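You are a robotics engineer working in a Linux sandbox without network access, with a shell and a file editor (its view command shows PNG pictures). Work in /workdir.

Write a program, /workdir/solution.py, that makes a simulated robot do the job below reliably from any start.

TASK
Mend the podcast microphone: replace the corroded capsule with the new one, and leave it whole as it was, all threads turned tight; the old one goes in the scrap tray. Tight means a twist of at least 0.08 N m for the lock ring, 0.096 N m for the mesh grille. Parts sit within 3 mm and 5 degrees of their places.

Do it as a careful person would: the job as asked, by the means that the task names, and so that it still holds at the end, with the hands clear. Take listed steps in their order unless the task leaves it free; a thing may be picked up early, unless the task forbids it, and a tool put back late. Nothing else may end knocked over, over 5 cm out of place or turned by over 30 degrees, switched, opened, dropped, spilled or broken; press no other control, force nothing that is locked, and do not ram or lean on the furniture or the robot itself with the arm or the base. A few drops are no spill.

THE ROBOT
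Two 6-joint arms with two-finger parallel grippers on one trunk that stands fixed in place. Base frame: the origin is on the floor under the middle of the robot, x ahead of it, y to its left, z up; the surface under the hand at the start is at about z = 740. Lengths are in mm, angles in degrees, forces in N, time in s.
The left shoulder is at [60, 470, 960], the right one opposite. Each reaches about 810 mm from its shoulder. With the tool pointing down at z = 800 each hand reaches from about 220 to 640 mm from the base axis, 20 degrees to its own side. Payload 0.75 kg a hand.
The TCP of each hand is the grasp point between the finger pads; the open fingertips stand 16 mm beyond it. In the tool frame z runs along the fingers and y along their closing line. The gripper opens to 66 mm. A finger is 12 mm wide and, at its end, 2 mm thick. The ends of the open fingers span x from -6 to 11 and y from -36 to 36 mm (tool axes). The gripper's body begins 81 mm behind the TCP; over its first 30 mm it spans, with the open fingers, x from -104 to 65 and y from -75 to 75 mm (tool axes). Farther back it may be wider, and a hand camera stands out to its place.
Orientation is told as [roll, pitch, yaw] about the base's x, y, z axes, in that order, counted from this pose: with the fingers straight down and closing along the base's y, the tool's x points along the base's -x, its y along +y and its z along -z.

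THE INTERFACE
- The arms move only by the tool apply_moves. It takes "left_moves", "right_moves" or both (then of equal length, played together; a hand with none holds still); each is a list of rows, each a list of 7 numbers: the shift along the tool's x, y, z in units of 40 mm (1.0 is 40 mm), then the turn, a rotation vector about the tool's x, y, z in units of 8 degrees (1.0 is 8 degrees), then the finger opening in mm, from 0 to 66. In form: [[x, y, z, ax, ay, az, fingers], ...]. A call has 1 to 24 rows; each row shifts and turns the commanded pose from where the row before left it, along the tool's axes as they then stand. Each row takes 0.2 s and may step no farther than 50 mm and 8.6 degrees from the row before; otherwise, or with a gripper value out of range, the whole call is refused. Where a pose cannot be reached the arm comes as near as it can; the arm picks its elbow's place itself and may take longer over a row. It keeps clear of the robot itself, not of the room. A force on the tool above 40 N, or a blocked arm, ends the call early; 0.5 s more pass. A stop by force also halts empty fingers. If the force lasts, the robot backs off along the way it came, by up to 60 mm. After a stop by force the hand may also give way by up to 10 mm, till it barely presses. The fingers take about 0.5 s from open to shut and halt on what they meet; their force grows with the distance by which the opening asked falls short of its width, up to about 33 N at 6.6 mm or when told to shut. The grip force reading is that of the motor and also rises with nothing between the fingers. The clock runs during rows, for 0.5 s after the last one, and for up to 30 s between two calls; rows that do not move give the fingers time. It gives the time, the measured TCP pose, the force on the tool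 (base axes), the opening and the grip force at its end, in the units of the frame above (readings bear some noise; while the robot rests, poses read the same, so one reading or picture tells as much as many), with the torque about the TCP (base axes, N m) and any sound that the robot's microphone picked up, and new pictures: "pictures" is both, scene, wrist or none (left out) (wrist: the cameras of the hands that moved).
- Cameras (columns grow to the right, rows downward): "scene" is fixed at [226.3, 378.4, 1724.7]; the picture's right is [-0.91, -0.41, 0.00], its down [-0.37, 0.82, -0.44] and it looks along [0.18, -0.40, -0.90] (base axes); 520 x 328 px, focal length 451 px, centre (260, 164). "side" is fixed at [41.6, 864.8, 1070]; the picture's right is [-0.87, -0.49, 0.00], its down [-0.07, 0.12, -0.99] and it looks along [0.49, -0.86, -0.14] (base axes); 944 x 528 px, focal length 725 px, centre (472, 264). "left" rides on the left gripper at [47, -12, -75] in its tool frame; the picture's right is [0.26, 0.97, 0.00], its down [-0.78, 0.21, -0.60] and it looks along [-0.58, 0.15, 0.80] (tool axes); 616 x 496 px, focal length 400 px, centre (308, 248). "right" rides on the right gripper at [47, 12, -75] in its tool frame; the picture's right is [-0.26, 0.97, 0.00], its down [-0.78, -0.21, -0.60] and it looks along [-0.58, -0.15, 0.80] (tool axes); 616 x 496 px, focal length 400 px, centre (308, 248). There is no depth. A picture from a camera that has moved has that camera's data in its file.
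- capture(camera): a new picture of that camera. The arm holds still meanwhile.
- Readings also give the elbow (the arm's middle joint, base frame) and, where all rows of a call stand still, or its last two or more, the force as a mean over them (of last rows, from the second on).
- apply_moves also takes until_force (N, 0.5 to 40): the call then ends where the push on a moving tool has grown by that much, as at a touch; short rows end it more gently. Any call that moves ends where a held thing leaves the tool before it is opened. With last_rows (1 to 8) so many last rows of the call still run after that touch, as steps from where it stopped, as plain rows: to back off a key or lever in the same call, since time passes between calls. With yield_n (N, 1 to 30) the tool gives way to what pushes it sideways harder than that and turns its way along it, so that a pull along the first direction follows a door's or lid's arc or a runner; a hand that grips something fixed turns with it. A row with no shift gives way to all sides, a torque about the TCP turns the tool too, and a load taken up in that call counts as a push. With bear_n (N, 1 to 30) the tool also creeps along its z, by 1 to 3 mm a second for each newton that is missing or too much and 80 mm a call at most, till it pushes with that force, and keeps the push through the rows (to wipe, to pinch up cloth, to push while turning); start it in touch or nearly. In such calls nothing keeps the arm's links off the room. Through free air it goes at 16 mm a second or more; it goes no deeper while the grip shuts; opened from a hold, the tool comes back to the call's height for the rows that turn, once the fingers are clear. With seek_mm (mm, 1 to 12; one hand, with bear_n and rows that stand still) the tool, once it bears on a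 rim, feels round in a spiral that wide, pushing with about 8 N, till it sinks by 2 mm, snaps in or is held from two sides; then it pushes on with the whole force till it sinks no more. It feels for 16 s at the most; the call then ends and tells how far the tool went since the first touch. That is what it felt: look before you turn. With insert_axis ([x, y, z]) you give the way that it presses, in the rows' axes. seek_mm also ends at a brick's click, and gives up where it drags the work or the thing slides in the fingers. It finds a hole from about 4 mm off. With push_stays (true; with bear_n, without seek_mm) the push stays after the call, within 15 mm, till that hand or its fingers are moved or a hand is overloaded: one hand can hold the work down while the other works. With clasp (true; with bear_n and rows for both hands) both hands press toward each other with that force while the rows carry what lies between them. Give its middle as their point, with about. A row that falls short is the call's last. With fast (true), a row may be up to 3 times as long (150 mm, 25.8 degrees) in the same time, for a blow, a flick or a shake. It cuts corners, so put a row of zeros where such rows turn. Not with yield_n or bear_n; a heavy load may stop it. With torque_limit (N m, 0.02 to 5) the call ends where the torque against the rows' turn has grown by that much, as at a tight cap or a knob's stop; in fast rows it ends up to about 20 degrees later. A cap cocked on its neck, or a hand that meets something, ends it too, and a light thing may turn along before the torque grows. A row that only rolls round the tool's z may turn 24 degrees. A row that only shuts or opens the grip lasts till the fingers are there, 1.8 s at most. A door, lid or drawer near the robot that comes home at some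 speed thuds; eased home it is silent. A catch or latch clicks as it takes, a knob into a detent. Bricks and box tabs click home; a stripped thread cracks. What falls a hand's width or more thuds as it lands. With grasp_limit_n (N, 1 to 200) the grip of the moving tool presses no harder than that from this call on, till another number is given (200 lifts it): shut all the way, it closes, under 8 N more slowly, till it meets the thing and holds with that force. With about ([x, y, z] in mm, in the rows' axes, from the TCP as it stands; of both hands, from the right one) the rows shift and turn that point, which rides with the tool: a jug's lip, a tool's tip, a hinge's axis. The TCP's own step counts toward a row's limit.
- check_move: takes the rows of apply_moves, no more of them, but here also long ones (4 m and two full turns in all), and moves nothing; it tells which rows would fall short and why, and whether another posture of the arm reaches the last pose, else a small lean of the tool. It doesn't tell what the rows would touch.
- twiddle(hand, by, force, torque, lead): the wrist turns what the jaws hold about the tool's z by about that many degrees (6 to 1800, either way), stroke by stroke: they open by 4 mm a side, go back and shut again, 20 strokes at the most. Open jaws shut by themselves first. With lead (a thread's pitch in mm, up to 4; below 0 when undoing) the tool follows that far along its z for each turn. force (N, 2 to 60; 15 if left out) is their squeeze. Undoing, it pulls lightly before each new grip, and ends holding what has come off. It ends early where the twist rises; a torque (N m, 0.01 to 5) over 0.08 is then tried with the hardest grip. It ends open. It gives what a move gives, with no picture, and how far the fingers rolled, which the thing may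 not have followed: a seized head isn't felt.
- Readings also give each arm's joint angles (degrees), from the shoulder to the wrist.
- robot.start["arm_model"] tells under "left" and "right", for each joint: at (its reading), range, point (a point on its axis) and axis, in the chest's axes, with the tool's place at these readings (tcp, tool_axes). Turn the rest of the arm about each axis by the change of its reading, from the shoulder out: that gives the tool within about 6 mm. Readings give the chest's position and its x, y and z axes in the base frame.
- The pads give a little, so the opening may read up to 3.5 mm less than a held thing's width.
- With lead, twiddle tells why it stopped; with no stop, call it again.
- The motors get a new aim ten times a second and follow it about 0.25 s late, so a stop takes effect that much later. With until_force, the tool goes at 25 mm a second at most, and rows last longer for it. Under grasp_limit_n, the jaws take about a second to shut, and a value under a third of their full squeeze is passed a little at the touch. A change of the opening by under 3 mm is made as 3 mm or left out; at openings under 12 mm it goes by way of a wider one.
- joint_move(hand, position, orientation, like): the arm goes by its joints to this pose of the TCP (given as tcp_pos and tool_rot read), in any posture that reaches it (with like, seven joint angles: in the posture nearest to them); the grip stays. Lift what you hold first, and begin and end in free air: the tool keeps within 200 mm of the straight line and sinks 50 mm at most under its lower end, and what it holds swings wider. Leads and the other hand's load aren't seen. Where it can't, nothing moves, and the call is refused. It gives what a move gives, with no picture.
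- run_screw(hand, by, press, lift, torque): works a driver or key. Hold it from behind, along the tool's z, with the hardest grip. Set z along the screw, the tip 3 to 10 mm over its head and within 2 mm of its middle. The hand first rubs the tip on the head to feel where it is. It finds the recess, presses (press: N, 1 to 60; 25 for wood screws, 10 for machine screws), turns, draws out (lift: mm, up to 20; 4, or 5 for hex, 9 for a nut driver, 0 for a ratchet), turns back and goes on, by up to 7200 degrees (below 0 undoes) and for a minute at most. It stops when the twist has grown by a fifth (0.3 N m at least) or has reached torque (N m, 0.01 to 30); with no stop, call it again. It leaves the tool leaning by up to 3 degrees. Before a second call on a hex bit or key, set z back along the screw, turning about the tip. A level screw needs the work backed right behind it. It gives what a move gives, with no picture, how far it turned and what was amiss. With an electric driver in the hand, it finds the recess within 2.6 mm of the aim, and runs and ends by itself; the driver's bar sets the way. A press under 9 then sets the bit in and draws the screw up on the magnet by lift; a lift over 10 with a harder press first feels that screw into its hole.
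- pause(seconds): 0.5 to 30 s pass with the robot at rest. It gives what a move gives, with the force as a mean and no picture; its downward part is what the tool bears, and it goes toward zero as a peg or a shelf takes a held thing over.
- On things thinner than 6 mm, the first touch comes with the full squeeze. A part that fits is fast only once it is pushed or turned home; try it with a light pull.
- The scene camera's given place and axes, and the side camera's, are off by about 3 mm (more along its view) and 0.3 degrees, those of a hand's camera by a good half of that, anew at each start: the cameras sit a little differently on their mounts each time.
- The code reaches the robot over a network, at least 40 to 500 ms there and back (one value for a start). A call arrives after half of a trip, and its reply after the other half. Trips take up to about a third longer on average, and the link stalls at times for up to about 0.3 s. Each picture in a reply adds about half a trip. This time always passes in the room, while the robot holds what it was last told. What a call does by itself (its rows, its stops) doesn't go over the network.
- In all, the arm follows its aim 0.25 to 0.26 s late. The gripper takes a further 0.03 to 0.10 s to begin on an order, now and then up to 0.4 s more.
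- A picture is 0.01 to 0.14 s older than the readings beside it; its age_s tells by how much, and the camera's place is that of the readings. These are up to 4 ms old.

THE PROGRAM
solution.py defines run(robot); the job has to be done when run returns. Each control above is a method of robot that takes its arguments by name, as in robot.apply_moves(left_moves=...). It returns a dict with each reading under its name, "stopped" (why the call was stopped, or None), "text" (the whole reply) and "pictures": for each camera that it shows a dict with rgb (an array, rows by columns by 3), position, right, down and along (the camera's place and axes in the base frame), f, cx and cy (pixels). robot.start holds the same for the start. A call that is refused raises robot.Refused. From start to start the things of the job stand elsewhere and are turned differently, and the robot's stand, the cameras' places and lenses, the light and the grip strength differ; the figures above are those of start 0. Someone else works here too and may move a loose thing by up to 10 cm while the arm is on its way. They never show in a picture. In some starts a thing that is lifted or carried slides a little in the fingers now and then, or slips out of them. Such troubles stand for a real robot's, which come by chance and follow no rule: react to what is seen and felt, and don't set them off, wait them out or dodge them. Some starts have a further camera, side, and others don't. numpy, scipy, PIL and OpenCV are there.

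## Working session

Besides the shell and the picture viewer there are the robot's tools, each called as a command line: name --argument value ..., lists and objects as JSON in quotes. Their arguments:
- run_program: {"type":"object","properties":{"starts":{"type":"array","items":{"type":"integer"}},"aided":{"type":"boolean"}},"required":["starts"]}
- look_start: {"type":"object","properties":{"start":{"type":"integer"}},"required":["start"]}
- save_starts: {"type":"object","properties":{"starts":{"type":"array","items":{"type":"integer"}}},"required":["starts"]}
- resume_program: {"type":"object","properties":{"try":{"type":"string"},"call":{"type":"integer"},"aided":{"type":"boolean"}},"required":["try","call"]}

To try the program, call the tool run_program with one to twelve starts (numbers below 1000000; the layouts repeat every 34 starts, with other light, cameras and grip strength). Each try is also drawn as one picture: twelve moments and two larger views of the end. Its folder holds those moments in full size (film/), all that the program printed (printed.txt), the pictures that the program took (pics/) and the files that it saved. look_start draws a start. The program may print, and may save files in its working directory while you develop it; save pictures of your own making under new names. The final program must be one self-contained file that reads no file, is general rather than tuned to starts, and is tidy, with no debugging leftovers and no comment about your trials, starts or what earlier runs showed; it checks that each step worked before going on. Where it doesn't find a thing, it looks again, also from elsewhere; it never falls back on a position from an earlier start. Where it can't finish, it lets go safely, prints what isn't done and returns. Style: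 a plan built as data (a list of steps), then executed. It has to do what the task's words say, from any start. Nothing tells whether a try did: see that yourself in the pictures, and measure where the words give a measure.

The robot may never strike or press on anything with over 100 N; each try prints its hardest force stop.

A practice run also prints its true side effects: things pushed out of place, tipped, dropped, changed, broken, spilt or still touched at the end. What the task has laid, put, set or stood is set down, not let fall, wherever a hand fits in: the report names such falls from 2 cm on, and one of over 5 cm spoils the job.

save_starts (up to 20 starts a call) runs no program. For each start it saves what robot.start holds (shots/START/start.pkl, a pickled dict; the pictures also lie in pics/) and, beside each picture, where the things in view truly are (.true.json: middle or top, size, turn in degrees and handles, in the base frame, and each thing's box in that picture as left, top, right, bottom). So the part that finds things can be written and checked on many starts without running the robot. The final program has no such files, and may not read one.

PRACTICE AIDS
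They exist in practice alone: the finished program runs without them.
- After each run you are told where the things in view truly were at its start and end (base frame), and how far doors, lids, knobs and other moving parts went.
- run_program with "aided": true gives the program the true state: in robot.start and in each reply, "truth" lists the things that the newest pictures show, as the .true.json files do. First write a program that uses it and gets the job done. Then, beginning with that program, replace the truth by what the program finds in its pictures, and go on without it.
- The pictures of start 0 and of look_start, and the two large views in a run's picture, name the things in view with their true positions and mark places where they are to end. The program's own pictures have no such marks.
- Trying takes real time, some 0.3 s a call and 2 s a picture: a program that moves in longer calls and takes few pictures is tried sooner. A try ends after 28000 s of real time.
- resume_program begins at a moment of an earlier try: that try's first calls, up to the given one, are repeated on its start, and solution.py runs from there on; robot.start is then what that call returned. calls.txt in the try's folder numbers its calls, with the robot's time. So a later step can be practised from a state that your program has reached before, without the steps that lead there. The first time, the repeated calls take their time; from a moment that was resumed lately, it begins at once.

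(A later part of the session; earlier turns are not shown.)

View /workdir/sheet0.png

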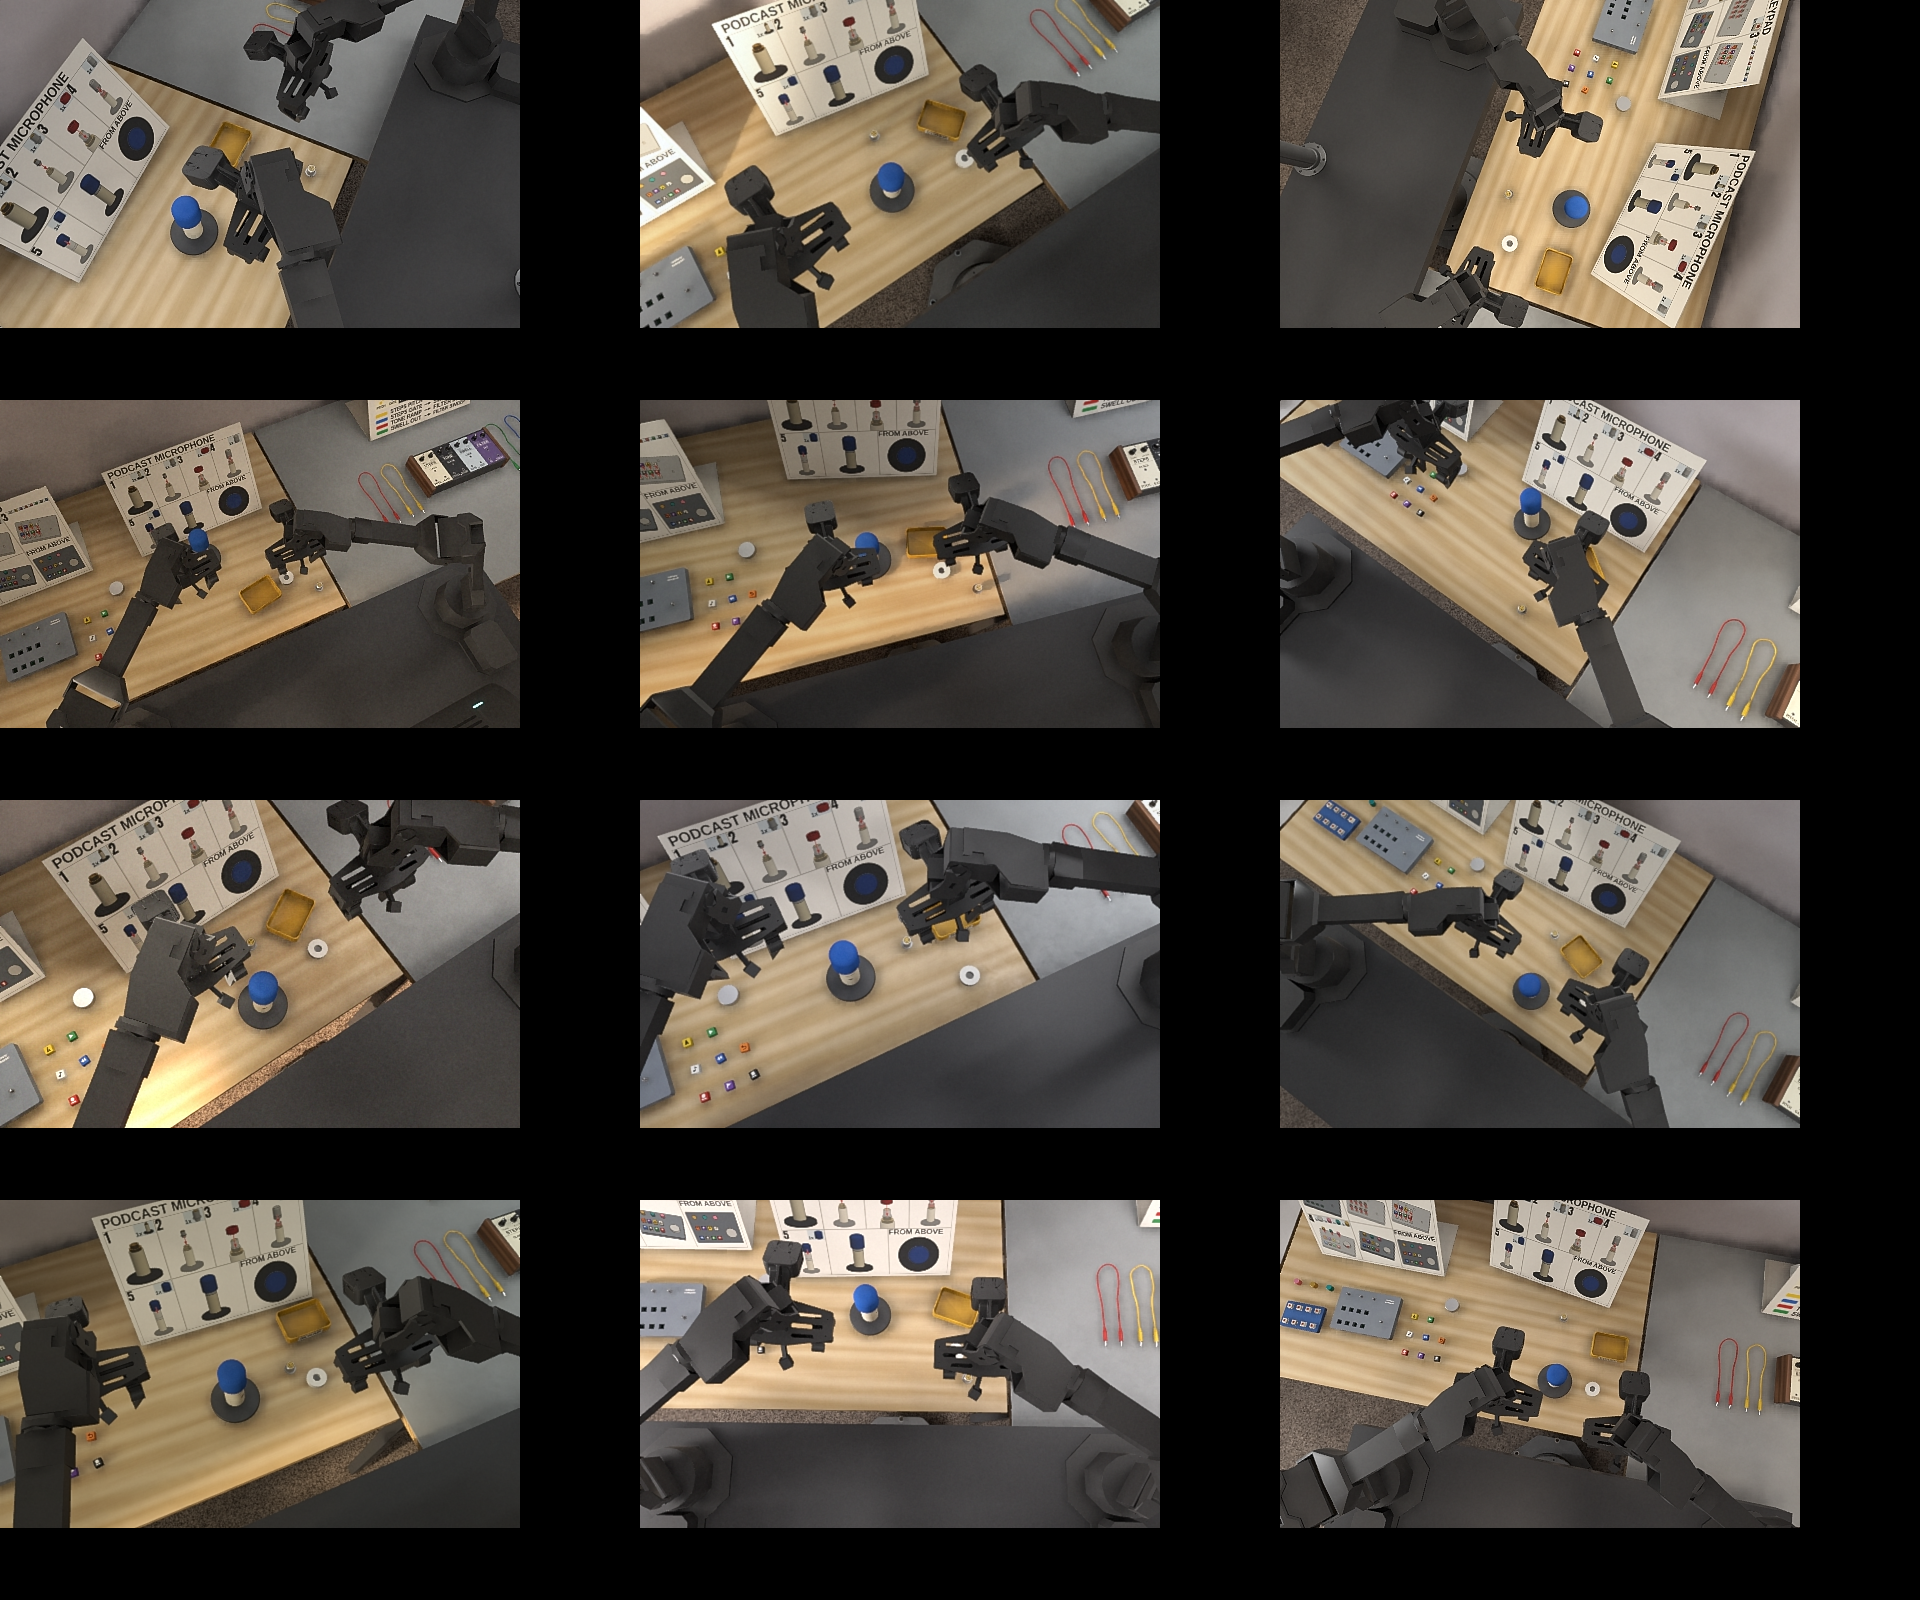

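```bash
cd /workdir; python3 -c "
from PIL import Image
im=Image.open('shots/0/pics/000_left.png').crop((0,260,400,496)).rotate(180).resize((1600,944),Image.LANCZOS); im.save('t.png')
im=Image.open('shots/0/pics/000_side.png').crop((100,200,700,480)).resize((1800,840),Image.LANCZOS); im.save('t2.png')
"
```

```text
(no output)
```

View /workdir/t.png

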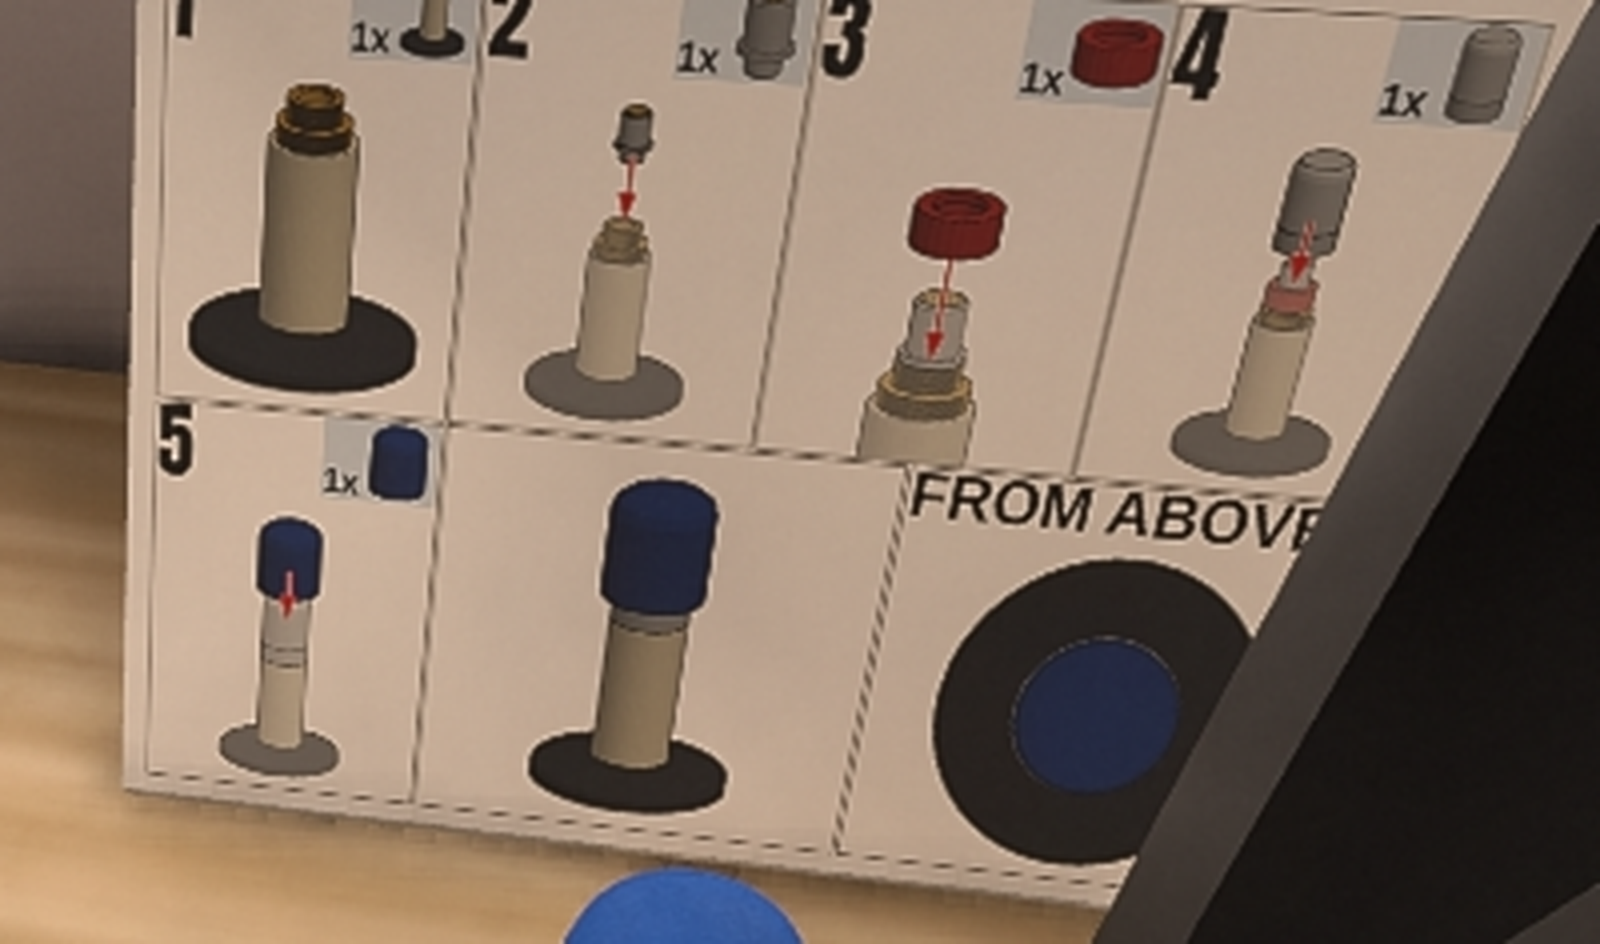

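View /workdir/t2.png

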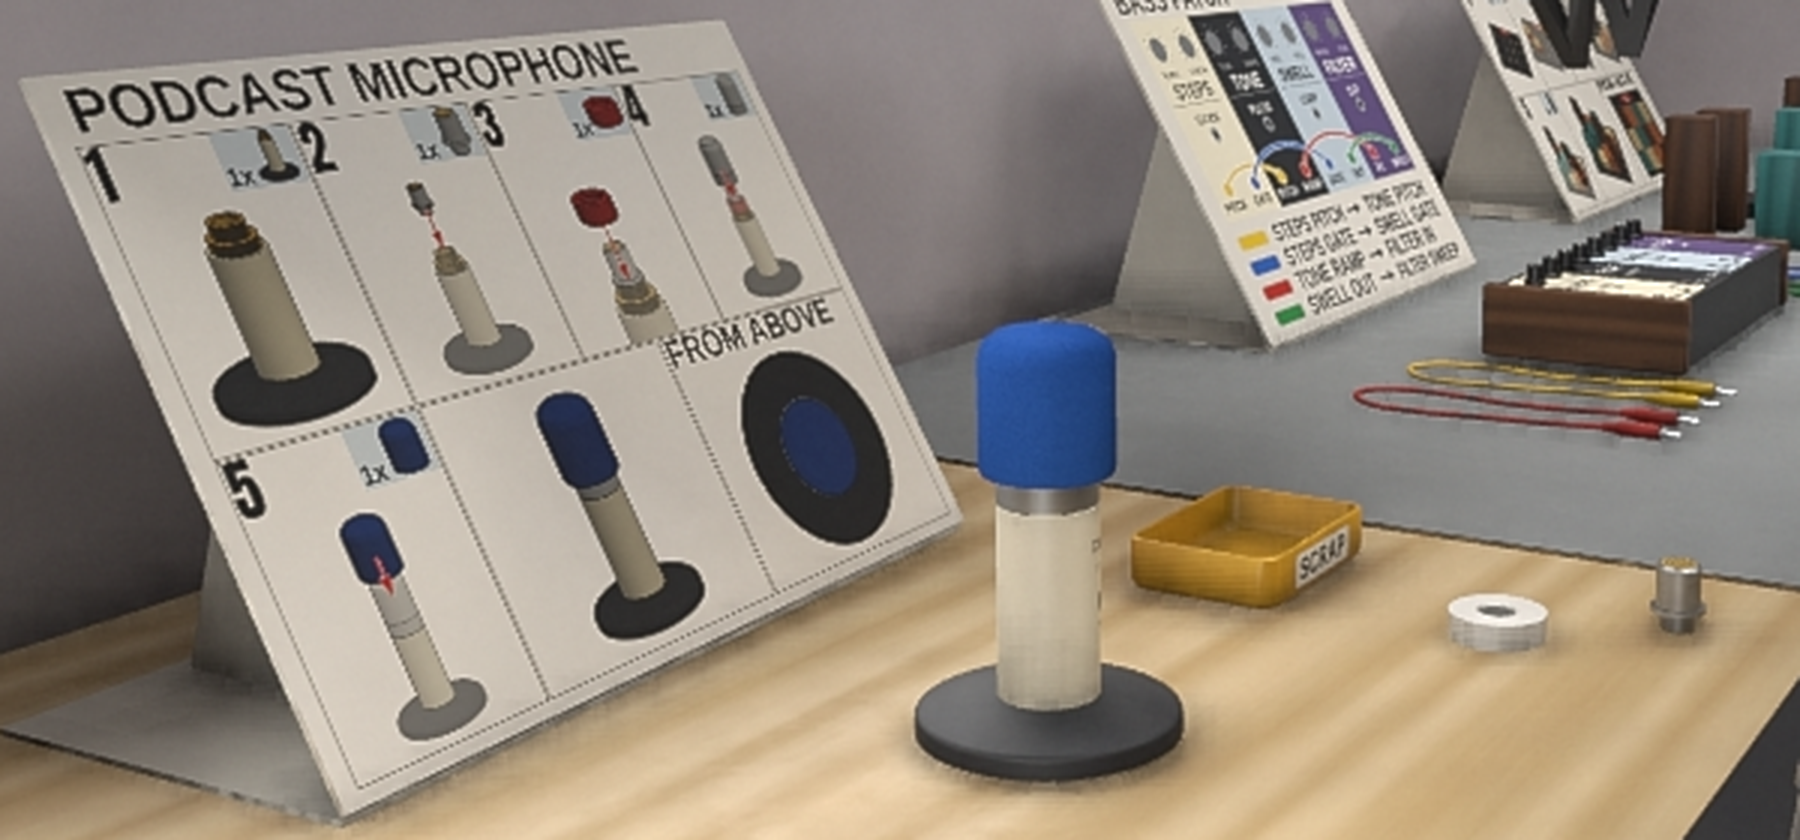

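```bash
cd /workdir; cat > camerr.py <<'E'
import pickle,json,numpy as np
from scipy.optimize import least_squares
from scipy.spatial.transform import Rotation as Ro
def pts(x):
    c=np.array(x['centre']);s=np.array(x['size']);n=x['name']
    a=np.linspace(0,2*np.pi,60)
    def circ(r,z): return np.c_[c[0]+r*np.cos(a),c[1]+r*np.sin(a),np.full(60,z)]
    if n in('capsule holder','jog wheel'): return np.r_[circ(s[0]/2,740),circ(s[0]/2,740+s[2])]
    if n=='foam windscreen': return np.r_[circ(27.3,849),circ(27.3,893),circ(24,901),circ(16,905)]
    if n=='new capsule': return np.r_[circ(7,740),circ(12.5,749),circ(10,771)]
    if 'keycap' in n:
        R=Ro.from_euler('z',x['yaw'],degrees=True).as_matrix()
        return np.array([c+R@(np.array([i,j,k])*s/2*([1,1,1] if k<0 else [.8,.8,1])) for i in(-1,1) for j in (-1,1) for k in (-1,1)])
for s in range(34):
    d=pickle.load(open(f'shots/{s}/start.pkl','rb'))
    for cam in ('left','scene'):
        p=d['pictures'][cam]; t=json.load(open(f'shots/{s}/pics/000_{cam}.true.json'))
        H,W=p['rgb'].shape[:2]
        L=[(pts(x),x['box']) for x in t['things'] if 'box' in x and 'centre' in x and pts(x) is not None and x['box'][0]>0 and x['box'][1]>0 and x['box'][2]<W and x['box'][3]<H]
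        if len(L)<4 or cam=='scene': continue
        R0=np.array([p['right'],p['down'],p['along']]).T; tcp=np.array(d['left_tcp_pos'])
        def res(q):
            E=Ro.from_rotvec(np.radians(q[3:])).as_matrix(); R=E@R0; c=tcp+E@(p['position']-tcp)+q[:3]; out=[]
            for P,b in L:
                X=(P-c)@R; u=X[:,:2]/X[:,2:]*p['f']+[p['cx'],p['cy']]
                out+=list(np.r_[u.min(0),u.max(0)]-b)
            return np.r_[out,q[:3]/20]
        r=least_squares(res,np.zeros(6),loss='soft_l1'); r=least_squares(res,r.x,loss='cauchy')
        print(s,cam,len(L),np.round(r.x,1),np.round(np.median(abs(r.fun)),2),d['left_tool_rot'])
E
python3 camerr.py
```

```text
1 left 8 [-5.8 -6.8  0.4 -3.1 -0.3  2. ] 0.31 [0.4, 1.0, 0.0]
2 left 5 [ 1.1  4.7  3.1 -0.3  2.4  2.7] 0.24 [0.7, 0.8, -0.1]
4 left 6 [-4.6  3.7  4.9  1.3 -2.8 -0.2] 0.19 [1.0, 0.8, -0.1]
5 left 9 [-2.5  3.7  3.5 -2.2  1.6 -0.9] 0.2 [0.8, 1.0, -0.1]
6 left 6 [-9.7 -0.6  5.5 -4.8  0.8  0.4] 0.44 [0.9, 0.7, -0.2]
7 left 6 [-3.8  1.4 -0.3  0.6 -2.4  1.8] 0.17 [0.7, 0.7, -0.1]
8 left 5 [ 0.7  0.8  0.8 -0.9  0.9  2.2] 0.33 [1.0, 0.7, -0.2]
9 left 8 [ 0.8  1.  -4.2  1.2  2.5 -1.1] 0.22 [0.2, 0.9, 0.0]
10 left 5 [-6.7  6.1  3.3 -0.2 -2.5 -4.5] 0.21 [0.9, 0.6, -0.2]
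12 left 6 [-11.   12.2   8.3  -1.9   3.1  -0. ] 0.46 [1.0, 0.8, -0.2]
15 left 6 [-1.2  3.5 -1.1 -1.8  1.1 -1. ] 0.17 [0.9, 0.8, -0.2]
17 left 6 [ 0.2  4.   3.7  0.4  0.3 -5.5] 0.2 [0.9, 0.7, -0.2]
18 left 7 [ 1.6  3.2 -2.1  1.2  0.3 -0.3] 0.26 [0.9, 0.8, -0.2]
19 left 9 [-1.4 -0.4  3.2 -0.6 -0.9 -2.7] 0.31 [0.7, 1.0, -0.2]
20 left 4 [-0.4  1.6 -2.3 -1.1  1.4  2. ] 0.18 [0.9, 0.9, -0.2]
21 left 7 [ 0.7  1.5  5.2 -2.8  1.   1.3] 0.37 [0.8, 1.0, -0.2]
22 left 4 [-0.7  1.9  1.8 -2.9  3.2  2.5] 0.23 [0.8, 0.7, -0.1]
23 left 5 [-0.3  7.3  0.   1.2  3.1  0.1] 0.25 [0.7, 1.0, -0.3]
25 left 4 [-3.2 -4.4 -1.7  0.1 -1.8 -0.7] 0.27 [0.7, 0.9, -0.2]
27 left 9 [ 2.6  4.3 -3.6  3.7 -2.   1.9] 0.28 [0.5, 1.0, 0.0]
31 left 7 [-3.6 -6.4 -2.  -2.5 -1.7  1.1] 0.25 [0.6, 0.9, -0.1]
32 left 6 [-0.   0.3 -1.7  1.3 -0.7 -3.7] 0.17 [1.1, 0.8, -0.2]
```

```bash
mkdir -p /workdir/dev; cd /workdir; cat > dev/lib0.py <<'E'
import numpy as np, pickle, time
from scipy.spatial.transform import Rotation as Ro
DOWN=np.diag([-1.,1.,-1.])
def rot(rpy): return Ro.from_euler('xyz',rpy,degrees=True).as_matrix()@DOWN
def rpy(R): return Ro.from_matrix(R@DOWN).as_euler('xyz',degrees=True)
def rv(v): return Ro.from_rotvec(np.radians(v)).as_matrix()
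def vr(R): return np.degrees(Ro.from_matrix(R).as_rotvec())
np.set_printoptions(precision=2,suppress=True,linewidth=200)
class Arm:
    def __init__(s,robot,name):
        s.r=robot;s.n=name;s.last=robot.start
        s.p,s.R=s.pose(); s.g=s.last[name+'_gripper_width']
    def pose(s): return np.array(s.last[s.n+'_tcp_pos']),rot(s.last[s.n+'_tool_rot'])
    def show(s,tag):
        d=s.last;n=s.n;p,R=s.pose()
        print(tag,'t',d['time'],'p',p,'rot',d[n+'_tool_rot'],'err',p-s.p,vr(R@s.R.T),'F',d[n+'_contact_force'],'T',d[n+'_wrist_torque'],'w',d[n+'_gripper_width'],d[n+'_grip_force'],d['stopped'] or '')
    def rows(s,p,R,step=30,turn=7,n=None):
        n=n or int(max(1,np.ceil(np.linalg.norm(p-s.p)/step),np.ceil(np.linalg.norm(vr(s.R.T@R))/turn)))
        w=vr(s.R.T@R)/n; d=(p-s.p)/n; out=[]; Rk=s.R
        for k in range(n):
            out.append([*map(float,Rk.T@d/40),*map(float,w/8),float(s.g)]); Rk=Rk@rv(w)
        return out
    def go(s,p=None,R=None,g=None,step=30,turn=7,tag='go',still=0,**kw):
        p=s.p if p is None else np.array(p,float); R=s.R if R is None else R
        if g is not None: s.g=g
        rows=s.rows(p,R,step,turn)+[[0,0,0,0,0,0,float(s.g)]]*still
        for i in range(0,len(rows),24):
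            s.last=s.r.apply_moves(**{s.n+'_moves':rows[i:i+24]},**kw)
            if s.last['stopped']: break
        s.p,s.R=p,R
        if tag: s.show(tag)
        return s.last
    def settle(s,p,R,n=3,tag='settle'):
        for i in range(n):
            q,Q=s.pose()
            s.go(s.p+(p-q),R@Q.T@s.R,tag=tag)
def truth(d,name):
    for x in d['truth'] if isinstance(d['truth'],list) else d['truth']['things']:
        if x['name']==name and 'centre' in x: return x
E
cat > dev/e1.py <<'E'
def run(robot):
    print([a for a in dir(robot) if not a.startswith('_')])
    L=Arm(robot,'left');Rr=Arm(robot,'right')
    m=np.array(truth(robot.start,'podcast microphone')['centre'])
    for i in range(3): L.go(tag='zero')
    print(L.last['text']); print(list(L.last))
    Rr.go([300,-300,1000])
    P=np.array([m[0],m[1],950.])
    L.go(P,DOWN)
    for i in range(3): L.go(tag='zero')
    L.settle(P,DOWN,4)
    d=robot.capture(camera='left'); print(d['text'],list(d))
    robot.capture(camera='side');robot.capture(camera='scene')
    for ax in range(3):
        for sg in (1,)*6+(-1,)*12+(1,)*6:
            L.go(L.p+np.eye(3)[ax]*sg*1.5,tag='s%d'%ax)
    L.go(g=30);robot.capture(camera='left')
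    L.go(g=0);robot.capture(camera='left');robot.capture(camera='side')
    L.go(g=66)
    for y in (-60,-120,60,120):
        L.go(P,rot([0,0,y]));L.settle(P,rot([0,0,y]),2)
        print(L.last['left_joint angles'])
        robot.capture(camera='left');robot.capture(camera='side')
E
cat dev/lib0.py dev/e1.py > solution.py
```

```text
(no output)
```

run_program --starts '[0]' --aided true

```text
start 0: the program ran to its end; ended at 101 s after 114 calls; force stops 0; side effects: none; picture: runs/003_start0/film.png
truly, at the start (base frame, mm): podcast microphone middle [479.0, 156.0, 796.0], turned -60.0 degrees; new capsule middle [294.0, -88.0, 755.0], turned -145.0 degrees; foam windscreen middle [479.0, 156.0, 876.0], turned -60.0 degrees; mesh grille middle [479.0, 156.0, 864.0], turned -60.0 degrees; scrap tray top [502.0, -70.0, 744.0], turned -90.0 degrees; capsule holder middle [362.0, -40.0, 746.0], turned 90.0 degrees; scrap tray middle [502.0, -70.0, 753.0], turned -90.0 degrees; red plug middle [408.0, -425.0, 745.0], turned 90.0 degrees; black keycap middle [362.0, 456.0, 745.0], turned -84.0 degrees
truly, at the end (base frame, mm): podcast microphone middle [479.0, 156.0, 796.0], turned -60.0 degrees; new capsule middle [294.0, -88.0, 755.0], turned -145.0 degrees; foam windscreen middle [479.0, 156.0, 876.0], turned -60.0 degrees; mesh grille middle [479.0, 156.0, 864.0], turned -60.0 degrees; scrap tray top [502.0, -70.0, 744.0], turned -90.0 degrees; leaflet middle [754.0, 153.0, 873.0], turned -88.0 degrees; scrap tray middle [502.0, -70.0, 753.0], turned -90.0 degrees; capsule holder middle [362.0, -40.0, 746.0], turned 90.0 degrees; red plug middle [408.0, -425.0, 745.0], turned 90.0 degrees; red plug middle [408.0,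 -465.0, 745.0], turned 90.0 degrees; jog wheel middle [542.0, 450.0, 748.0], turned 90.0 degrees; red patch lead middle [524.0, -445.0, 742.0]
F [-3.6, 1.7, -5.1] T [-0.07, -0.09, 0.06] w 66.0 0.0 
go t 78.6 p [477.4 158.8 949.1] rot [0.3, 0.4, 0.1] err [ -2.4  -1.4 -10.7] [0.5 1.4 0.1] F [-0.1, -1.7, -2.5] T [0.06, -0.08, 0.06] w 30.0 0.1 
go t 80.1 p [477.9 159.5 949.5] rot [0.4, 0.3, 0.1] err [ -1.9  -0.7 -10.3] [0.6 1.3 0.1] F [-2.6, 2.6, -4.0] T [-0.15, -0.07, 0.01] w 0.0 26.2 
go t 81.9 p [478.1 159.6 950.2] rot [0.5, 0.2, 0.1] err [-1.7 -0.6 -9.6] [0.7 1.2 0.1] F [-2.7, 2.1, -3.8] T [-0.11, -0.02, -0.03] w 66.0 0.0 
go t 84.3 p [478.8 156.7 949.4] rot [-0.4, 0.3, -59.4] err [-0.2  0.7 -0.6] [0.06 0.5  0.6 ] F [-7.9, 4.7, -1.8] T [0.08, 0.03, 0.1] w 66.0 0.1 
settle t 85.2 p [480.2 155.7 949.5] rot [-0.2, -0.2, -60.0] err [ 1.   0.4 -1.1] [-0.22  0.57  0.6 ] F [1.3, -0.4, 1.3] T [0.04, 0.16, 0.15] w 66.0 0.1 
settle t 86.1 p [480.4 156.  949.5] rot [0.0, -0.1, -60.1] err [ 2.4  0.4 -1.6] [-0.3   0.52  0.5 ] F [-0.3, 1.0, 0.2] T [-0.09, 0.0, 0.02] w 66.0 0.1 
[36.8, 36.1, 0.0, 57.3, 0.0, 86.5, -23.4]
go t 89.1 p [478.5 155.1 949.4] rot [-0.3, -0.3, -119.5] err [-0.5 -0.9 -0.6] [-0.11  0.41  0.5 ] F [-7.7, 4.7, -1.1] T [-0.13, -0.08, 0.07] w 66.0 0.2 
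settle t 90.0 p [479.1 154.7 949.3] rot [-0.1, -0.2, -120.3] err [-0.4 -2.2 -1.3] [-0.23  0.6   0.2 ] F [-3.3, 1.8, 0.1] T [0.0, 0.15, 0.11] w 66.0 0.0 
settle t 90.9 p [479.9 155.4 949.1] rot [0.0, 0.1, -120.3] err [ 0.5 -2.8 -2.2] [-0.15  0.55 -0.1 ] F [5.6, -3.7, 1.8] T [-0.04, 0.04, 0.0] w 66.0 0.1 
[36.9, 36.1, 0.0, 57.3, -0.1, 86.5, -83.5]
go t 95.7 p [478.5 155.6 946. ] rot [0.1, -0.2, 148.2] err [-0.5 -0.4 -4. ] [ 0.19  0.16 88.2 ] F [-2.7, 2.8, -2.0] T [-0.15, -0.02, 0.09] w 66.0 0.0 
settle t 96.6 p [478.5 155.6 946.1] rot [0.1, -0.2, 148.2] err [-1.  -0.8 -7.9] [  0.38   0.32 176.4 ] F [1.7, -1.5, -0.9] T [-0.06, 0.02, 0.05] w 66.0 0.0 
settle t 97.5 p [478.3 155.6 946.2] rot [0.1, -0.3, 148.2] err [ -1.7  -1.2 -11.7] [ -0.23  -0.07 -95.4 ] F [-4.4, 3.7, -2.7] T [-0.13, -0.02, 0.06] w 66.0 0.0 
[36.9, 36.1, 0.0, 58.0, 0.1, 86.1, -175.0]
go t 98.8 p [478.2 154.8 946.4] rot [-0.4, -0.1, 147.8] err [-0.8 -1.2 -3.6] [ 0.35 -0.22 27.8 ] F [4.9, -2.7, -0.5] T [0.01, 0.11, 0.09] w 66.0 0.1 
settle t 99.7 p [478.  154.5 946.4] rot [-0.4, -0.1, 147.8] err [-1.8 -2.7 -7.2] [ 0.71 -0.44 55.6 ] F [0.7, -0.5, -0.4] T [-0.02, 0.03, 0.08] w 66.0 0.2 
settle t 100.6 p [477.  152.9 946.4] rot [-0.4, -0.1, 147.6] err [ -3.8  -5.8 -10.8] [ 1.06 -0.66 83.2 ] F [3.7, -1.9, 0.2] T [-0.01, 0.09, 0.08] w 66.0 0.1 
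[37.4, 36.1, 0.0, 58.0, -0.4, 86.0, -175.1]
```

```bash
cd /workdir; ls runs/003_start0 runs/003_start0/pics; head -5 runs/003_start0/calls.txt; head -112 runs/003_start0/printed.txt | cut -c1-150 | sed 's/ T \[.*//' 
```

```text
runs/003_start0:
calls.txt
film
film.png
pics
printed.txt
solution.py

runs/003_start0/pics:
000_left.json
000_left.png
000_right.json
000_right.png
000_scene.json
000_scene.png
000_side.json
000_side.png
015_left.json
015_left.png
016_side.json
016_side.png
017_scene.json
017_scene.png
103_left.json
103_left.png
105_left.json
105_left.png
106_side.json
106_side.png
112_left.json
112_left.png
113_side.json
113_side.png
118_left.json
118_left.png
119_side.json
119_side.png
125_left.json
125_left.png
126_side.json
126_side.png
130_left.json
130_left.png
132_side.json
132_side.png
1 0.8 s apply_moves
2 1.7 s apply_moves
3 2.6 s apply_moves
4 4.9 s apply_moves
5 7.1 s apply_moves
['Refused', 'start']
zero t 0.8 p [ 299.2  190.8 1093.2] rot [1.0, 0.7, -0.1] err [0.2 0.  0. ] [0. 0. 0.] F [-0.2, 0.0, -0.5]
zero t 1.7 p [ 299.2  190.8 1093.2] rot [1.0, 0.7, -0.1] err [0.2 0.  0. ] [0. 0. 0.] F [1.0, 0.6, -1.1]
zero t 2.6 p [ 299.2  190.8 1093.2] rot [1.0, 0.7, -0.1] err [0.2 0.  0. ] [0. 0. 0.] F [0.7, 0.8, 0.3]
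time: 2.6
left_tcp_pos: [299.2, 190.8, 1093.2]
left_tool_rot: [1.0, 0.7, -0.1]
left_contact_force: [0.7, 0.8, 0.3]
left_mean force: [0.3, 0.33, -0.63]
left_wrist_torque: [-0.13, -0.01, -0.03]
left_gripper_width: 66.0
left_grip_force: 0.1
left_joint angles: [49.5, 2.8, 0.0, 80.3, -0.1, 98.1, 49.3]
left_elbow: [108.1, 414.1, 1256.9]
right_tcp_pos: [340.2, -90.3, 1011.3]
right_tool_rot: [-0.8, 0.7, 0.3]
right_contact_force: [2.1, 3.1, 2.0]
right_mean force: [1.81, 2.86, 1.83]
right_wrist_torque: [-0.02, 0.0, -0.02]
right_gripper_width: 66.0
right_grip_force: 0.1
right_joint angles: [53.5, 23.9, 0.0, 66.0, 0.1, 91.3, 53.2]
right_elbow: [163.9, -328.8, 1210.0]
left joints allow a turn about the tool's z of: [220.0, -120.0]
chest position: [0.0, -0.1, 959.9]
chest axes: [[1.0, 0.0, 0.0], [0.0, 1.0, 0.0], [0.0, 0.0, 1.0]]
['stopped', 'text', 'time', 'left_tcp_pos', 'left_tool_rot', 'left_contact_force', 'left_mean force', 'left_wrist_torque', 'left_gripper_width', 'left
go t 4.9 p [ 300.4 -296.7  999.4] rot [-0.5, 0.9, 0.2] err [ 0.4  3.3 -0.6] [ 0.5   0.2  -0.11] F [4.8, 4.3, 2.1]
go t 7.1 p [477.1 155.  948.9] rot [0.3, 0.6, 0.0] err [-1.9 -1.  -1.1] [ 0.3  0.6 -0. ] F [-12.1, 8.4, -2.5]
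zero t 8.0 p [478.  154.5 948.8] rot [0.2, 0.6, 0.0] err [-1.  -1.5 -1.2] [ 0.2  0.6 -0. ] F [-11.7, 8.1, -2.6]
zero t 8.9 p [478.1 154.4 948.9] rot [0.2, 0.5, 0.0] err [-0.9 -1.6 -1.1] [ 0.2  0.5 -0. ] F [-10.2, 7.0, -2.5]
zero t 9.7 p [478.2 154.4 949. ] rot [0.2, 0.5, 0.0] err [-0.8 -1.6 -1. ] [ 0.2  0.5 -0. ] F [-10.5, 6.4, -2.5]
settle t 10.6 p [479.5 153.8 945.9] rot [-0.1, 0.1, 0.0] err [-0.3 -3.8 -5.1] [ 0.1  0.6 -0. ] F [9.3, -7.4, 2.5]
settle t 11.7 p [478.9 154.6 945.1] rot [0.0, 0.3, 0.0] err [ -0.4  -5.2 -10. ] [ 0.1  0.9 -0. ] F [11.3, -10.8, 0.6]
settle t 12.6 p [478.6 157.  950.2] rot [0.1, 0.1, 0.0] err [-0.8 -4.2 -9.8] [0.2 1.  0. ] F [13.1, -10.1, 1.9]
settle t 13.4 p [478.8 157.2 950.5] rot [0.1, 0.1, 0.0] err [-1.  -3.  -9.3] [ 0.3  1.1 -0. ] F [5.4, -4.5, -0.9]
taken ['stopped', 'text', 'taken', 'truth', 'pictures']
s0 t 15.0 p [478.3 157.5 951.6] rot [0.2, 0.1, 0.0] err [-3.  -2.7 -8.2] [0.4 1.1 0. ] F [-5.3, 3.8, -4.6]
s0 t 15.9 p [479.5 157.6 954.4] rot [0.0, -0.1, 0.0] err [-3.3 -2.6 -5.4] [ 0.2  0.9 -0. ] F [-8.6, 4.5, -3.3]
s0 t 16.8 p [480.8 156.9 957.4] rot [-0.2, -0.4, 0.0] err [-3.5 -3.3 -2.4] [ 0.   0.6 -0. ] F [-10.3, 6.8, -4.2]
s0 t 17.7 p [482.4 157.5 959.5] rot [-0.3, -0.5, 0.0] err [-3.4 -2.7 -0.3] [-0.1  0.5 -0. ] F [-12.4, 9.3, -2.9]
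s0 t 18.6 p [484.3 157.3 960.5] rot [-0.3, -0.6, 0.0] err [-3.  -2.9  0.7] [-0.1  0.4 -0. ] F [-11.2, 8.5, -3.3]
s0 t 19.4 p [485.7 157.6 960.2] rot [-0.3, -0.6, 0.0] err [-3.1 -2.6  0.4] [-0.1  0.4 -0. ] F [-11.6, 8.9, -3.0]
s0 t 20.3 p [486.  157.5 959.9] rot [-0.3, -0.6, 0.0] err [-1.3 -2.7  0.1] [-0.1  0.4 -0. ] F [-5.8, 4.1, -0.9]
s0 t 21.2 p [486.5 157.3 959.9] rot [-0.4, -0.7, 0.0] err [ 0.7 -2.9  0.1] [-0.2   0.3  -0.01] F [3.9, -3.1, 2.4]
s0 t 22.1 p [486.  157.5 958.6] rot [-0.4, -0.7, 0.0] err [ 1.7 -2.7 -1.2] [-0.2   0.3  -0.01] F [7.9, -5.3, 2.9]
s0 t 22.9 p [484.7 158.8 954.7] rot [-0.1, -0.3, 0.0] err [ 1.9 -1.4 -5.1] [ 0.1  0.7 -0. ] F [9.9, -6.9, 2.9]
s0 t 23.8 p [483.8 159.5 952.6] rot [0.1, -0.1, 0.0] err [ 2.5 -0.7 -7.2] [0.3 0.9 0. ] F [12.5, -8.9, 1.2]
s0 t 24.7 p [482.8 160.3 949.7] rot [0.2, 0.1, 0.0] err [  3.    0.1 -10.1] [0.4 1.1 0. ] F [14.4, -10.3, 1.9]
s0 t 25.5 p [481.9 160.6 950. ] rot [0.2, 0.1, 0.0] err [ 3.6  0.4 -9.8] [0.4 1.1 0. ] F [14.0, -9.4, 1.1]
s0 t 26.5 p [480.1 160.7 950.3] rot [0.2, 0.0, 0.0] err [ 3.3  0.5 -9.5] [0.4 1.  0. ] F [14.2, -8.8, 2.4]
s0 t 27.4 p [478.4 160.8 950.4] rot [0.2, 0.0, 0.0] err [ 3.1  0.6 -9.4] [0.4 1.  0. ] F [13.8, -9.2, 1.1]
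s0 t 28.3 p [476.6 161.1 950.4] rot [0.2, 0.1, 0.0] err [ 2.8  0.9 -9.4] [0.4 1.1 0. ] F [12.1, -8.6, 2.0]
s0 t 29.2 p [475.  160.8 950.4] rot [0.2, 0.1, 0.0] err [ 2.7  0.6 -9.4] [0.4 1.1 0. ] F [14.0, -9.5, 1.3]
s0 t 30.0 p [473.7 159.6 950.3] rot [0.2, 0.1, 0.0] err [ 2.9 -0.6 -9.5] [0.4 1.1 0. ] F [13.0, -8.7, 0.9]
s0 t 30.9 p [473.3 159.9 950.6] rot [0.2, 0.0, 0.0] err [ 1.  -0.3 -9.2] [0.4 1.  0. ] F [4.2, -2.4, -1.9]
s0 t 31.8 p [473.  160.2 950.7] rot [0.3, 0.2, 0.0] err [-0.8  0.  -9.1] [0.5 1.2 0. ] F [-2.7, 1.7, -3.8]
s0 t 32.6 p [473.1 159.9 952.6] rot [0.2, 0.0, 0.0] err [-2.2 -0.3 -7.2] [0.4 1.  0. ] F [-5.9, 4.1, -3.7]
s0 t 33.5 p [474.5 159.1 955.1] rot [0.0, -0.2, 0.0] err [-2.3 -1.1 -4.7] [ 0.2  0.8 -0. ] F [-7.7, 5.8, -4.4]
s0 t 34.4 p [475.9 158.2 958.4] rot [-0.2, -0.5, 0.0] err [-2.4 -2.  -1.4] [ 0.   0.5 -0. ] F [-11.2, 7.3, -2.3]
s0 t 35.2 p [476.9 157.5 959.4] rot [-0.3, -0.6, 0.0] err [-2.9 -2.7 -0.4] [-0.1  0.4 -0. ] F [-11.3, 7.7, -2.5]
s1 t 36.1 p [477.3 158.  959.1] rot [-0.3, -0.6, 0.0] err [-2.5 -3.7 -0.7] [-0.1  0.4 -0. ] F [-8.5, 5.1, -1.9]
s1 t 37.0 p [478.9 159.5 959.3] rot [-0.3, -0.7, 0.0] err [-0.9 -3.7 -0.5] [-0.1  0.3 -0. ] F [0.9, -1.2, 2.1]
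s1 t 37.9 p [479.4 160.4 959.2] rot [-0.3, -0.7, 0.0] err [-0.4 -4.3 -0.6] [-0.1  0.3 -0. ] F [4.4, -4.7, 1.5]
s1 t 38.7 p [478.9 161.6 955.7] rot [-0.2, -0.5, 0.0] err [-0.9 -4.6 -4.1] [ 0.   0.5 -0. ] F [8.1, -6.1, 1.5]
s1 t 39.6 p [479.2 163.8 954.2] rot [0.0, -0.3, 0.0] err [-0.6 -3.9 -5.6] [ 0.2  0.7 -0. ] F [8.5, -8.9, 1.5]
s1 t 40.5 p [479.  164.5 953.5] rot [0.0, -0.2, 0.0] err [-0.8 -4.7 -6.3] [ 0.2  0.8 -0. ] F [10.0, -8.8, 1.7]
s1 t 41.4 p [479.3 165.  953.5] rot [0.0, -0.2, 0.0] err [-0.5 -2.7 -6.3] [ 0.2  0.8 -0. ] F [7.5, -5.6, 1.0]
s1 t 42.2 p [479.2 165.1 953.2] rot [0.0, -0.2, 0.0] err [-0.6 -1.1 -6.6] [ 0.2  0.8 -0. ] F [4.7, -3.1, -1.1]
s1 t 43.1 p [479.2 165.1 953.3] rot [0.0, -0.2, 0.0] err [-0.6  0.4 -6.5] [ 0.2  0.8 -0. ] F [-1.2, 1.0, -2.5]
s1 t 44.0 p [479.3 165.  954.6] rot [0.0, -0.2, 0.0] err [-0.5  1.8 -5.2] [ 0.2  0.8 -0. ] F [-6.6, 6.2, -4.5]
s1 t 44.9 p [480.1 164.2 957.6] rot [-0.1, -0.4, 0.0] err [ 0.3  2.5 -2.2] [ 0.1  0.6 -0. ] F [-8.8, 8.3, -2.8]
s1 t 45.7 p [480.4 163.  958.9] rot [-0.2, -0.6, 0.0] err [ 0.6  2.8 -0.9] [ 0.   0.4 -0. ] F [-10.6, 8.2, -3.7]
s1 t 46.6 p [480.3 161.1 958.9] rot [-0.2, -0.6, 0.0] err [ 0.5  2.4 -0.9] [ 0.   0.4 -0. ] F [-10.8, 8.1, -3.8]
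s1 t 47.5 p [480.2 159.7 959.4] rot [-0.2, -0.6, 0.0] err [ 0.4  2.5 -0.4] [ 0.   0.4 -0. ] F [-11.6, 9.0, -3.3]
s1 t 48.3 p [480.6 157.5 959.5] rot [-0.2, -0.6, 0.0] err [ 0.8  1.8 -0.3] [ 0.   0.4 -0. ] F [-10.8, 8.5, -3.0]
s1 t 49.2 p [480.6 156.4 959.2] rot [-0.2, -0.6, 0.0] err [ 0.8  2.2 -0.6] [ 0.   0.4 -0. ] F [-11.5, 8.9, -3.6]
s1 t 50.1 p [480.6 155.2 959. ] rot [-0.2, -0.6, 0.0] err [ 0.8  2.5 -0.8] [ 0.   0.4 -0. ] F [-11.4, 10.2, -3.8]
s1 t 51.0 p [480.9 152.9 958.9] rot [-0.2, -0.6, 0.0] err [ 1.1  1.7 -0.9] [ 0.   0.4 -0. ] F [-11.8, 9.2, -3.2]
s1 t 51.8 p [481.2 152.6 958.9] rot [-0.3, -0.7, 0.0] err [ 1.4 -0.1 -0.9] [-0.1  0.3 -0. ] F [0.6, 0.5, 0.7]
s1 t 52.7 p [481.2 152.5 958.3] rot [-0.3, -0.7, 0.0] err [ 1.4 -1.7 -1.5] [-0.1  0.3 -0. ] F [6.2, -4.4, 2.1]
s1 t 53.6 p [480.4 153.3 956. ] rot [-0.2, -0.5, 0.0] err [ 0.6 -2.4 -3.8] [ 0.   0.5 -0. ] F [8.2, -6.8, 2.6]
s1 t 54.5 p [479.5 153.8 953.1] rot [0.0, -0.3, 0.0] err [-0.3 -3.4 -6.7] [ 0.2  0.7 -0. ] F [10.1, -8.2, 1.8]
s1 t 55.3 p [478.9 154.2 951.5] rot [0.1, -0.1, 0.0] err [-0.9 -4.5 -8.3] [0.3 0.9 0. ] F [12.0, -9.9, 2.0]
s1 t 56.2 p [478.6 156.2 949.7] rot [0.2, 0.0, 0.0] err [ -1.2  -4.  -10.1] [0.4 1.  0. ] F [13.2, -9.8, 1.8]
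s2 t 57.1 p [478.5 157.  949.9] rot [0.3, 0.2, 0.0] err [ -1.3  -3.2 -11.4] [0.5 1.2 0. ] F [5.1, -4.9, -2.0]
s2 t 58.0 p [478.  157.5 950.1] rot [0.4, 0.3, 0.0] err [ -1.8  -2.7 -12.7] [0.6 1.3 0. ] F [3.9, -2.6, -2.6]
s2 t 58.8 p [477.3 158.  951.6] rot [0.6, 0.5, 0.0] err [ -2.5  -2.2 -12.7] [0.8 1.5 0. ] F [-2.4, 1.3, -4.4]
s2 t 59.7 p [477.3 158.4 952.1] rot [0.6, 0.5, 0.0] err [ -2.5  -1.8 -13.7] [0.8 1.5 0. ] F [-2.3, 0.7, -4.7]
s2 t 60.6 p [477.9 158.  954.5] rot [0.5, 0.4, 0.0] err [ -1.9  -2.2 -12.8] [0.7 1.4 0. ] F [-1.9, 1.0, -4.9]
s2 t 61.5 p [478.5 157.7 957.7] rot [0.4, 0.3, 0.0] err [ -1.3  -2.5 -11.1] [0.6 1.3 0. ] F [-3.6, 1.6, -4.2]
s2 t 62.4 p [479.  157.4 958. ] rot [0.3, 0.2, 0.0] err [-0.8 -2.8 -9.3] [0.5 1.2 0. ] F [4.0, -2.9, -0.4]
s2 t 63.2 p [480.  156.6 958.1] rot [0.1, -0.2, 0.0] err [ 0.2 -3.6 -7.7] [0.3 0.8 0. ] F [11.5, -9.1, 2.5]
s2 t 64.1 p [480.  156.7 957.3] rot [0.1, -0.2, 0.0] err [ 0.2 -3.5 -7. ] [0.3 0.8 0. ] F [11.1, -9.9, 2.1]
s2 t 65.0 p [479.8 156.9 955.2] rot [0.1, -0.2, 0.0] err [ 0.  -3.3 -7.6] [0.3 0.8 0. ] F [11.0, -7.3, 1.3]
s2 t 65.8 p [479.7 157.1 954.2] rot [0.1, -0.2, 0.0] err [-0.1 -3.1 -7.1] [0.3 0.8 0. ] F [11.6, -10.2, 2.1]
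s2 t 66.9 p [479.4 157.4 951.1] rot [0.1, -0.1, 0.0] err [-0.4 -2.8 -8.7] [0.3 0.9 0. ] F [6.8, -5.9, 0.6]
s2 t 67.8 p [479.8 157.2 950.9] rot [0.0, -0.3, 0.0] err [ 0.  -3.  -7.4] [ 0.2  0.7 -0. ] F [10.4, -7.9, 1.9]
s2 t 68.7 p [479.6 157.4 949.3] rot [0.0, -0.2, 0.1] err [-0.2 -2.8 -7.5] [0.2 0.8 0.1] F [11.1, -8.7, 1.6]
s2 t 69.6 p [480.  157.2 949.3] rot [0.0, -0.3, 0.1] err [ 0.2 -3.  -6. ] [0.2 0.7 0.1] F [9.9, -7.4, 1.9]
s2 t 70.4 p [480.2 157.  949.1] rot [-0.1, -0.4, 0.1] err [ 0.4 -3.2 -4.7] [0.1 0.6 0.1] F [7.0, -6.2, 2.6]
s2 t 71.3 p [480.5 157.1 947.9] rot [-0.1, -0.5, 0.1] err [ 0.7 -3.1 -4.4] [0.1 0.5 0.1] F [8.1, -6.7, 2.2]
s2 t 72.2 p [480.5 157.1 947.4] rot [-0.2, -0.5, 0.1] err [ 0.7 -3.1 -3.4] [-0.   0.5  0.1] F [6.8, -5.2, 1.1]
s2 t 73.2 p [480.2 157.3 947.2] rot [-0.1, -0.5, 0.1] err [ 0.4 -2.9 -5.1] [0.1 0.5 0.1] F [8.9, -6.2, 2.0]
s2 t 74.0 p [479.9 157.6 947.2] rot [-0.1, -0.4, 0.1] err [ 0.1 -2.6 -6.6] [0.1 0.6 0.1] F [6.4, -4.8, -0.1]
s2 t 74.9 p [479.2 158.  947.2] rot [0.1, -0.2, 0.1] err [-0.6 -2.2 -8.1] [0.3 0.8 0.1] F [1.0, -1.3, -0.7]
s2 t 75.8 p [478.5 158.8 947.5] rot [0.2, 0.0, 0.1] err [-1.3 -1.4 -9.3] [0.4 1.  0.1] F [-0.1, 0.0, -2.4]
s2 t 76.6 p [478.1 159.1 947.7] rot [0.3, 0.1, 0.1] err [ -1.7  -1.1 -10.6] [0.5 1.1 0.1] F [-1.2, 0.7, -3.9]
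s2 t 77.5 p [477.8 159.5 948.8] rot [0.4, 0.3, 0.1] err [ -2.   -0.7 -11. ] [0.6 1.3 0.1] F [-3.6, 1.7, -5.1]
go t 78.6 p [477.4 158.8 949.1] rot [0.3, 0.4, 0.1] err [ -2.4  -1.4 -10.7] [0.5 1.4 0.1] F [-0.1, -1.7, -2.5]
go t 80.1 p [477.9 159.5 949.5] rot [0.4, 0.3, 0.1] err [ -1.9  -0.7 -10.3] [0.6 1.3 0.1] F [-2.6, 2.6, -4.0]
go t 81.9 p [478.1 159.6 950.2] rot [0.5, 0.2, 0.1] err [-1.7 -0.6 -9.6] [0.7 1.2 0.1] F [-2.7, 2.1, -3.8]
```

```bash
cd /workdir; cat > dev/sheet.py <<'E'
import sys
from PIL import Image, ImageDraw
def sheet(files,out,cols=3,w=616,h=496):
    rows=(len(files)+cols-1)//cols
    W=Image.new('RGB',(cols*w,rows*h))
    for i,f in enumerate(files):
        im=Image.open(f).convert('RGB') if isinstance(f,str) else Image.fromarray(f)
        k=min(w/im.width,h/im.height); im=im.resize((int(im.width*k),int(im.height*k)),Image.LANCZOS)
        if isinstance(f,str): ImageDraw.Draw(im).text((3,im.height-12),f[-32:],fill=(255,255,0))
        W.paste(im,(i%cols*w,i//cols*h))
    W.save(out)
if __name__=='__main__':
    c,w,h=map(int,sys.argv[1:4]); sheet(sys.argv[4:],'/workdir/t.png',c,w,h)
E
cd runs/003_start0/pics; python3 /workdir/dev/sheet.py 3 616 496 015_left.png 103_left.png 105_left.png 016_side.png 113_side.png 017_scene.png
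```

```text
(no output)
```

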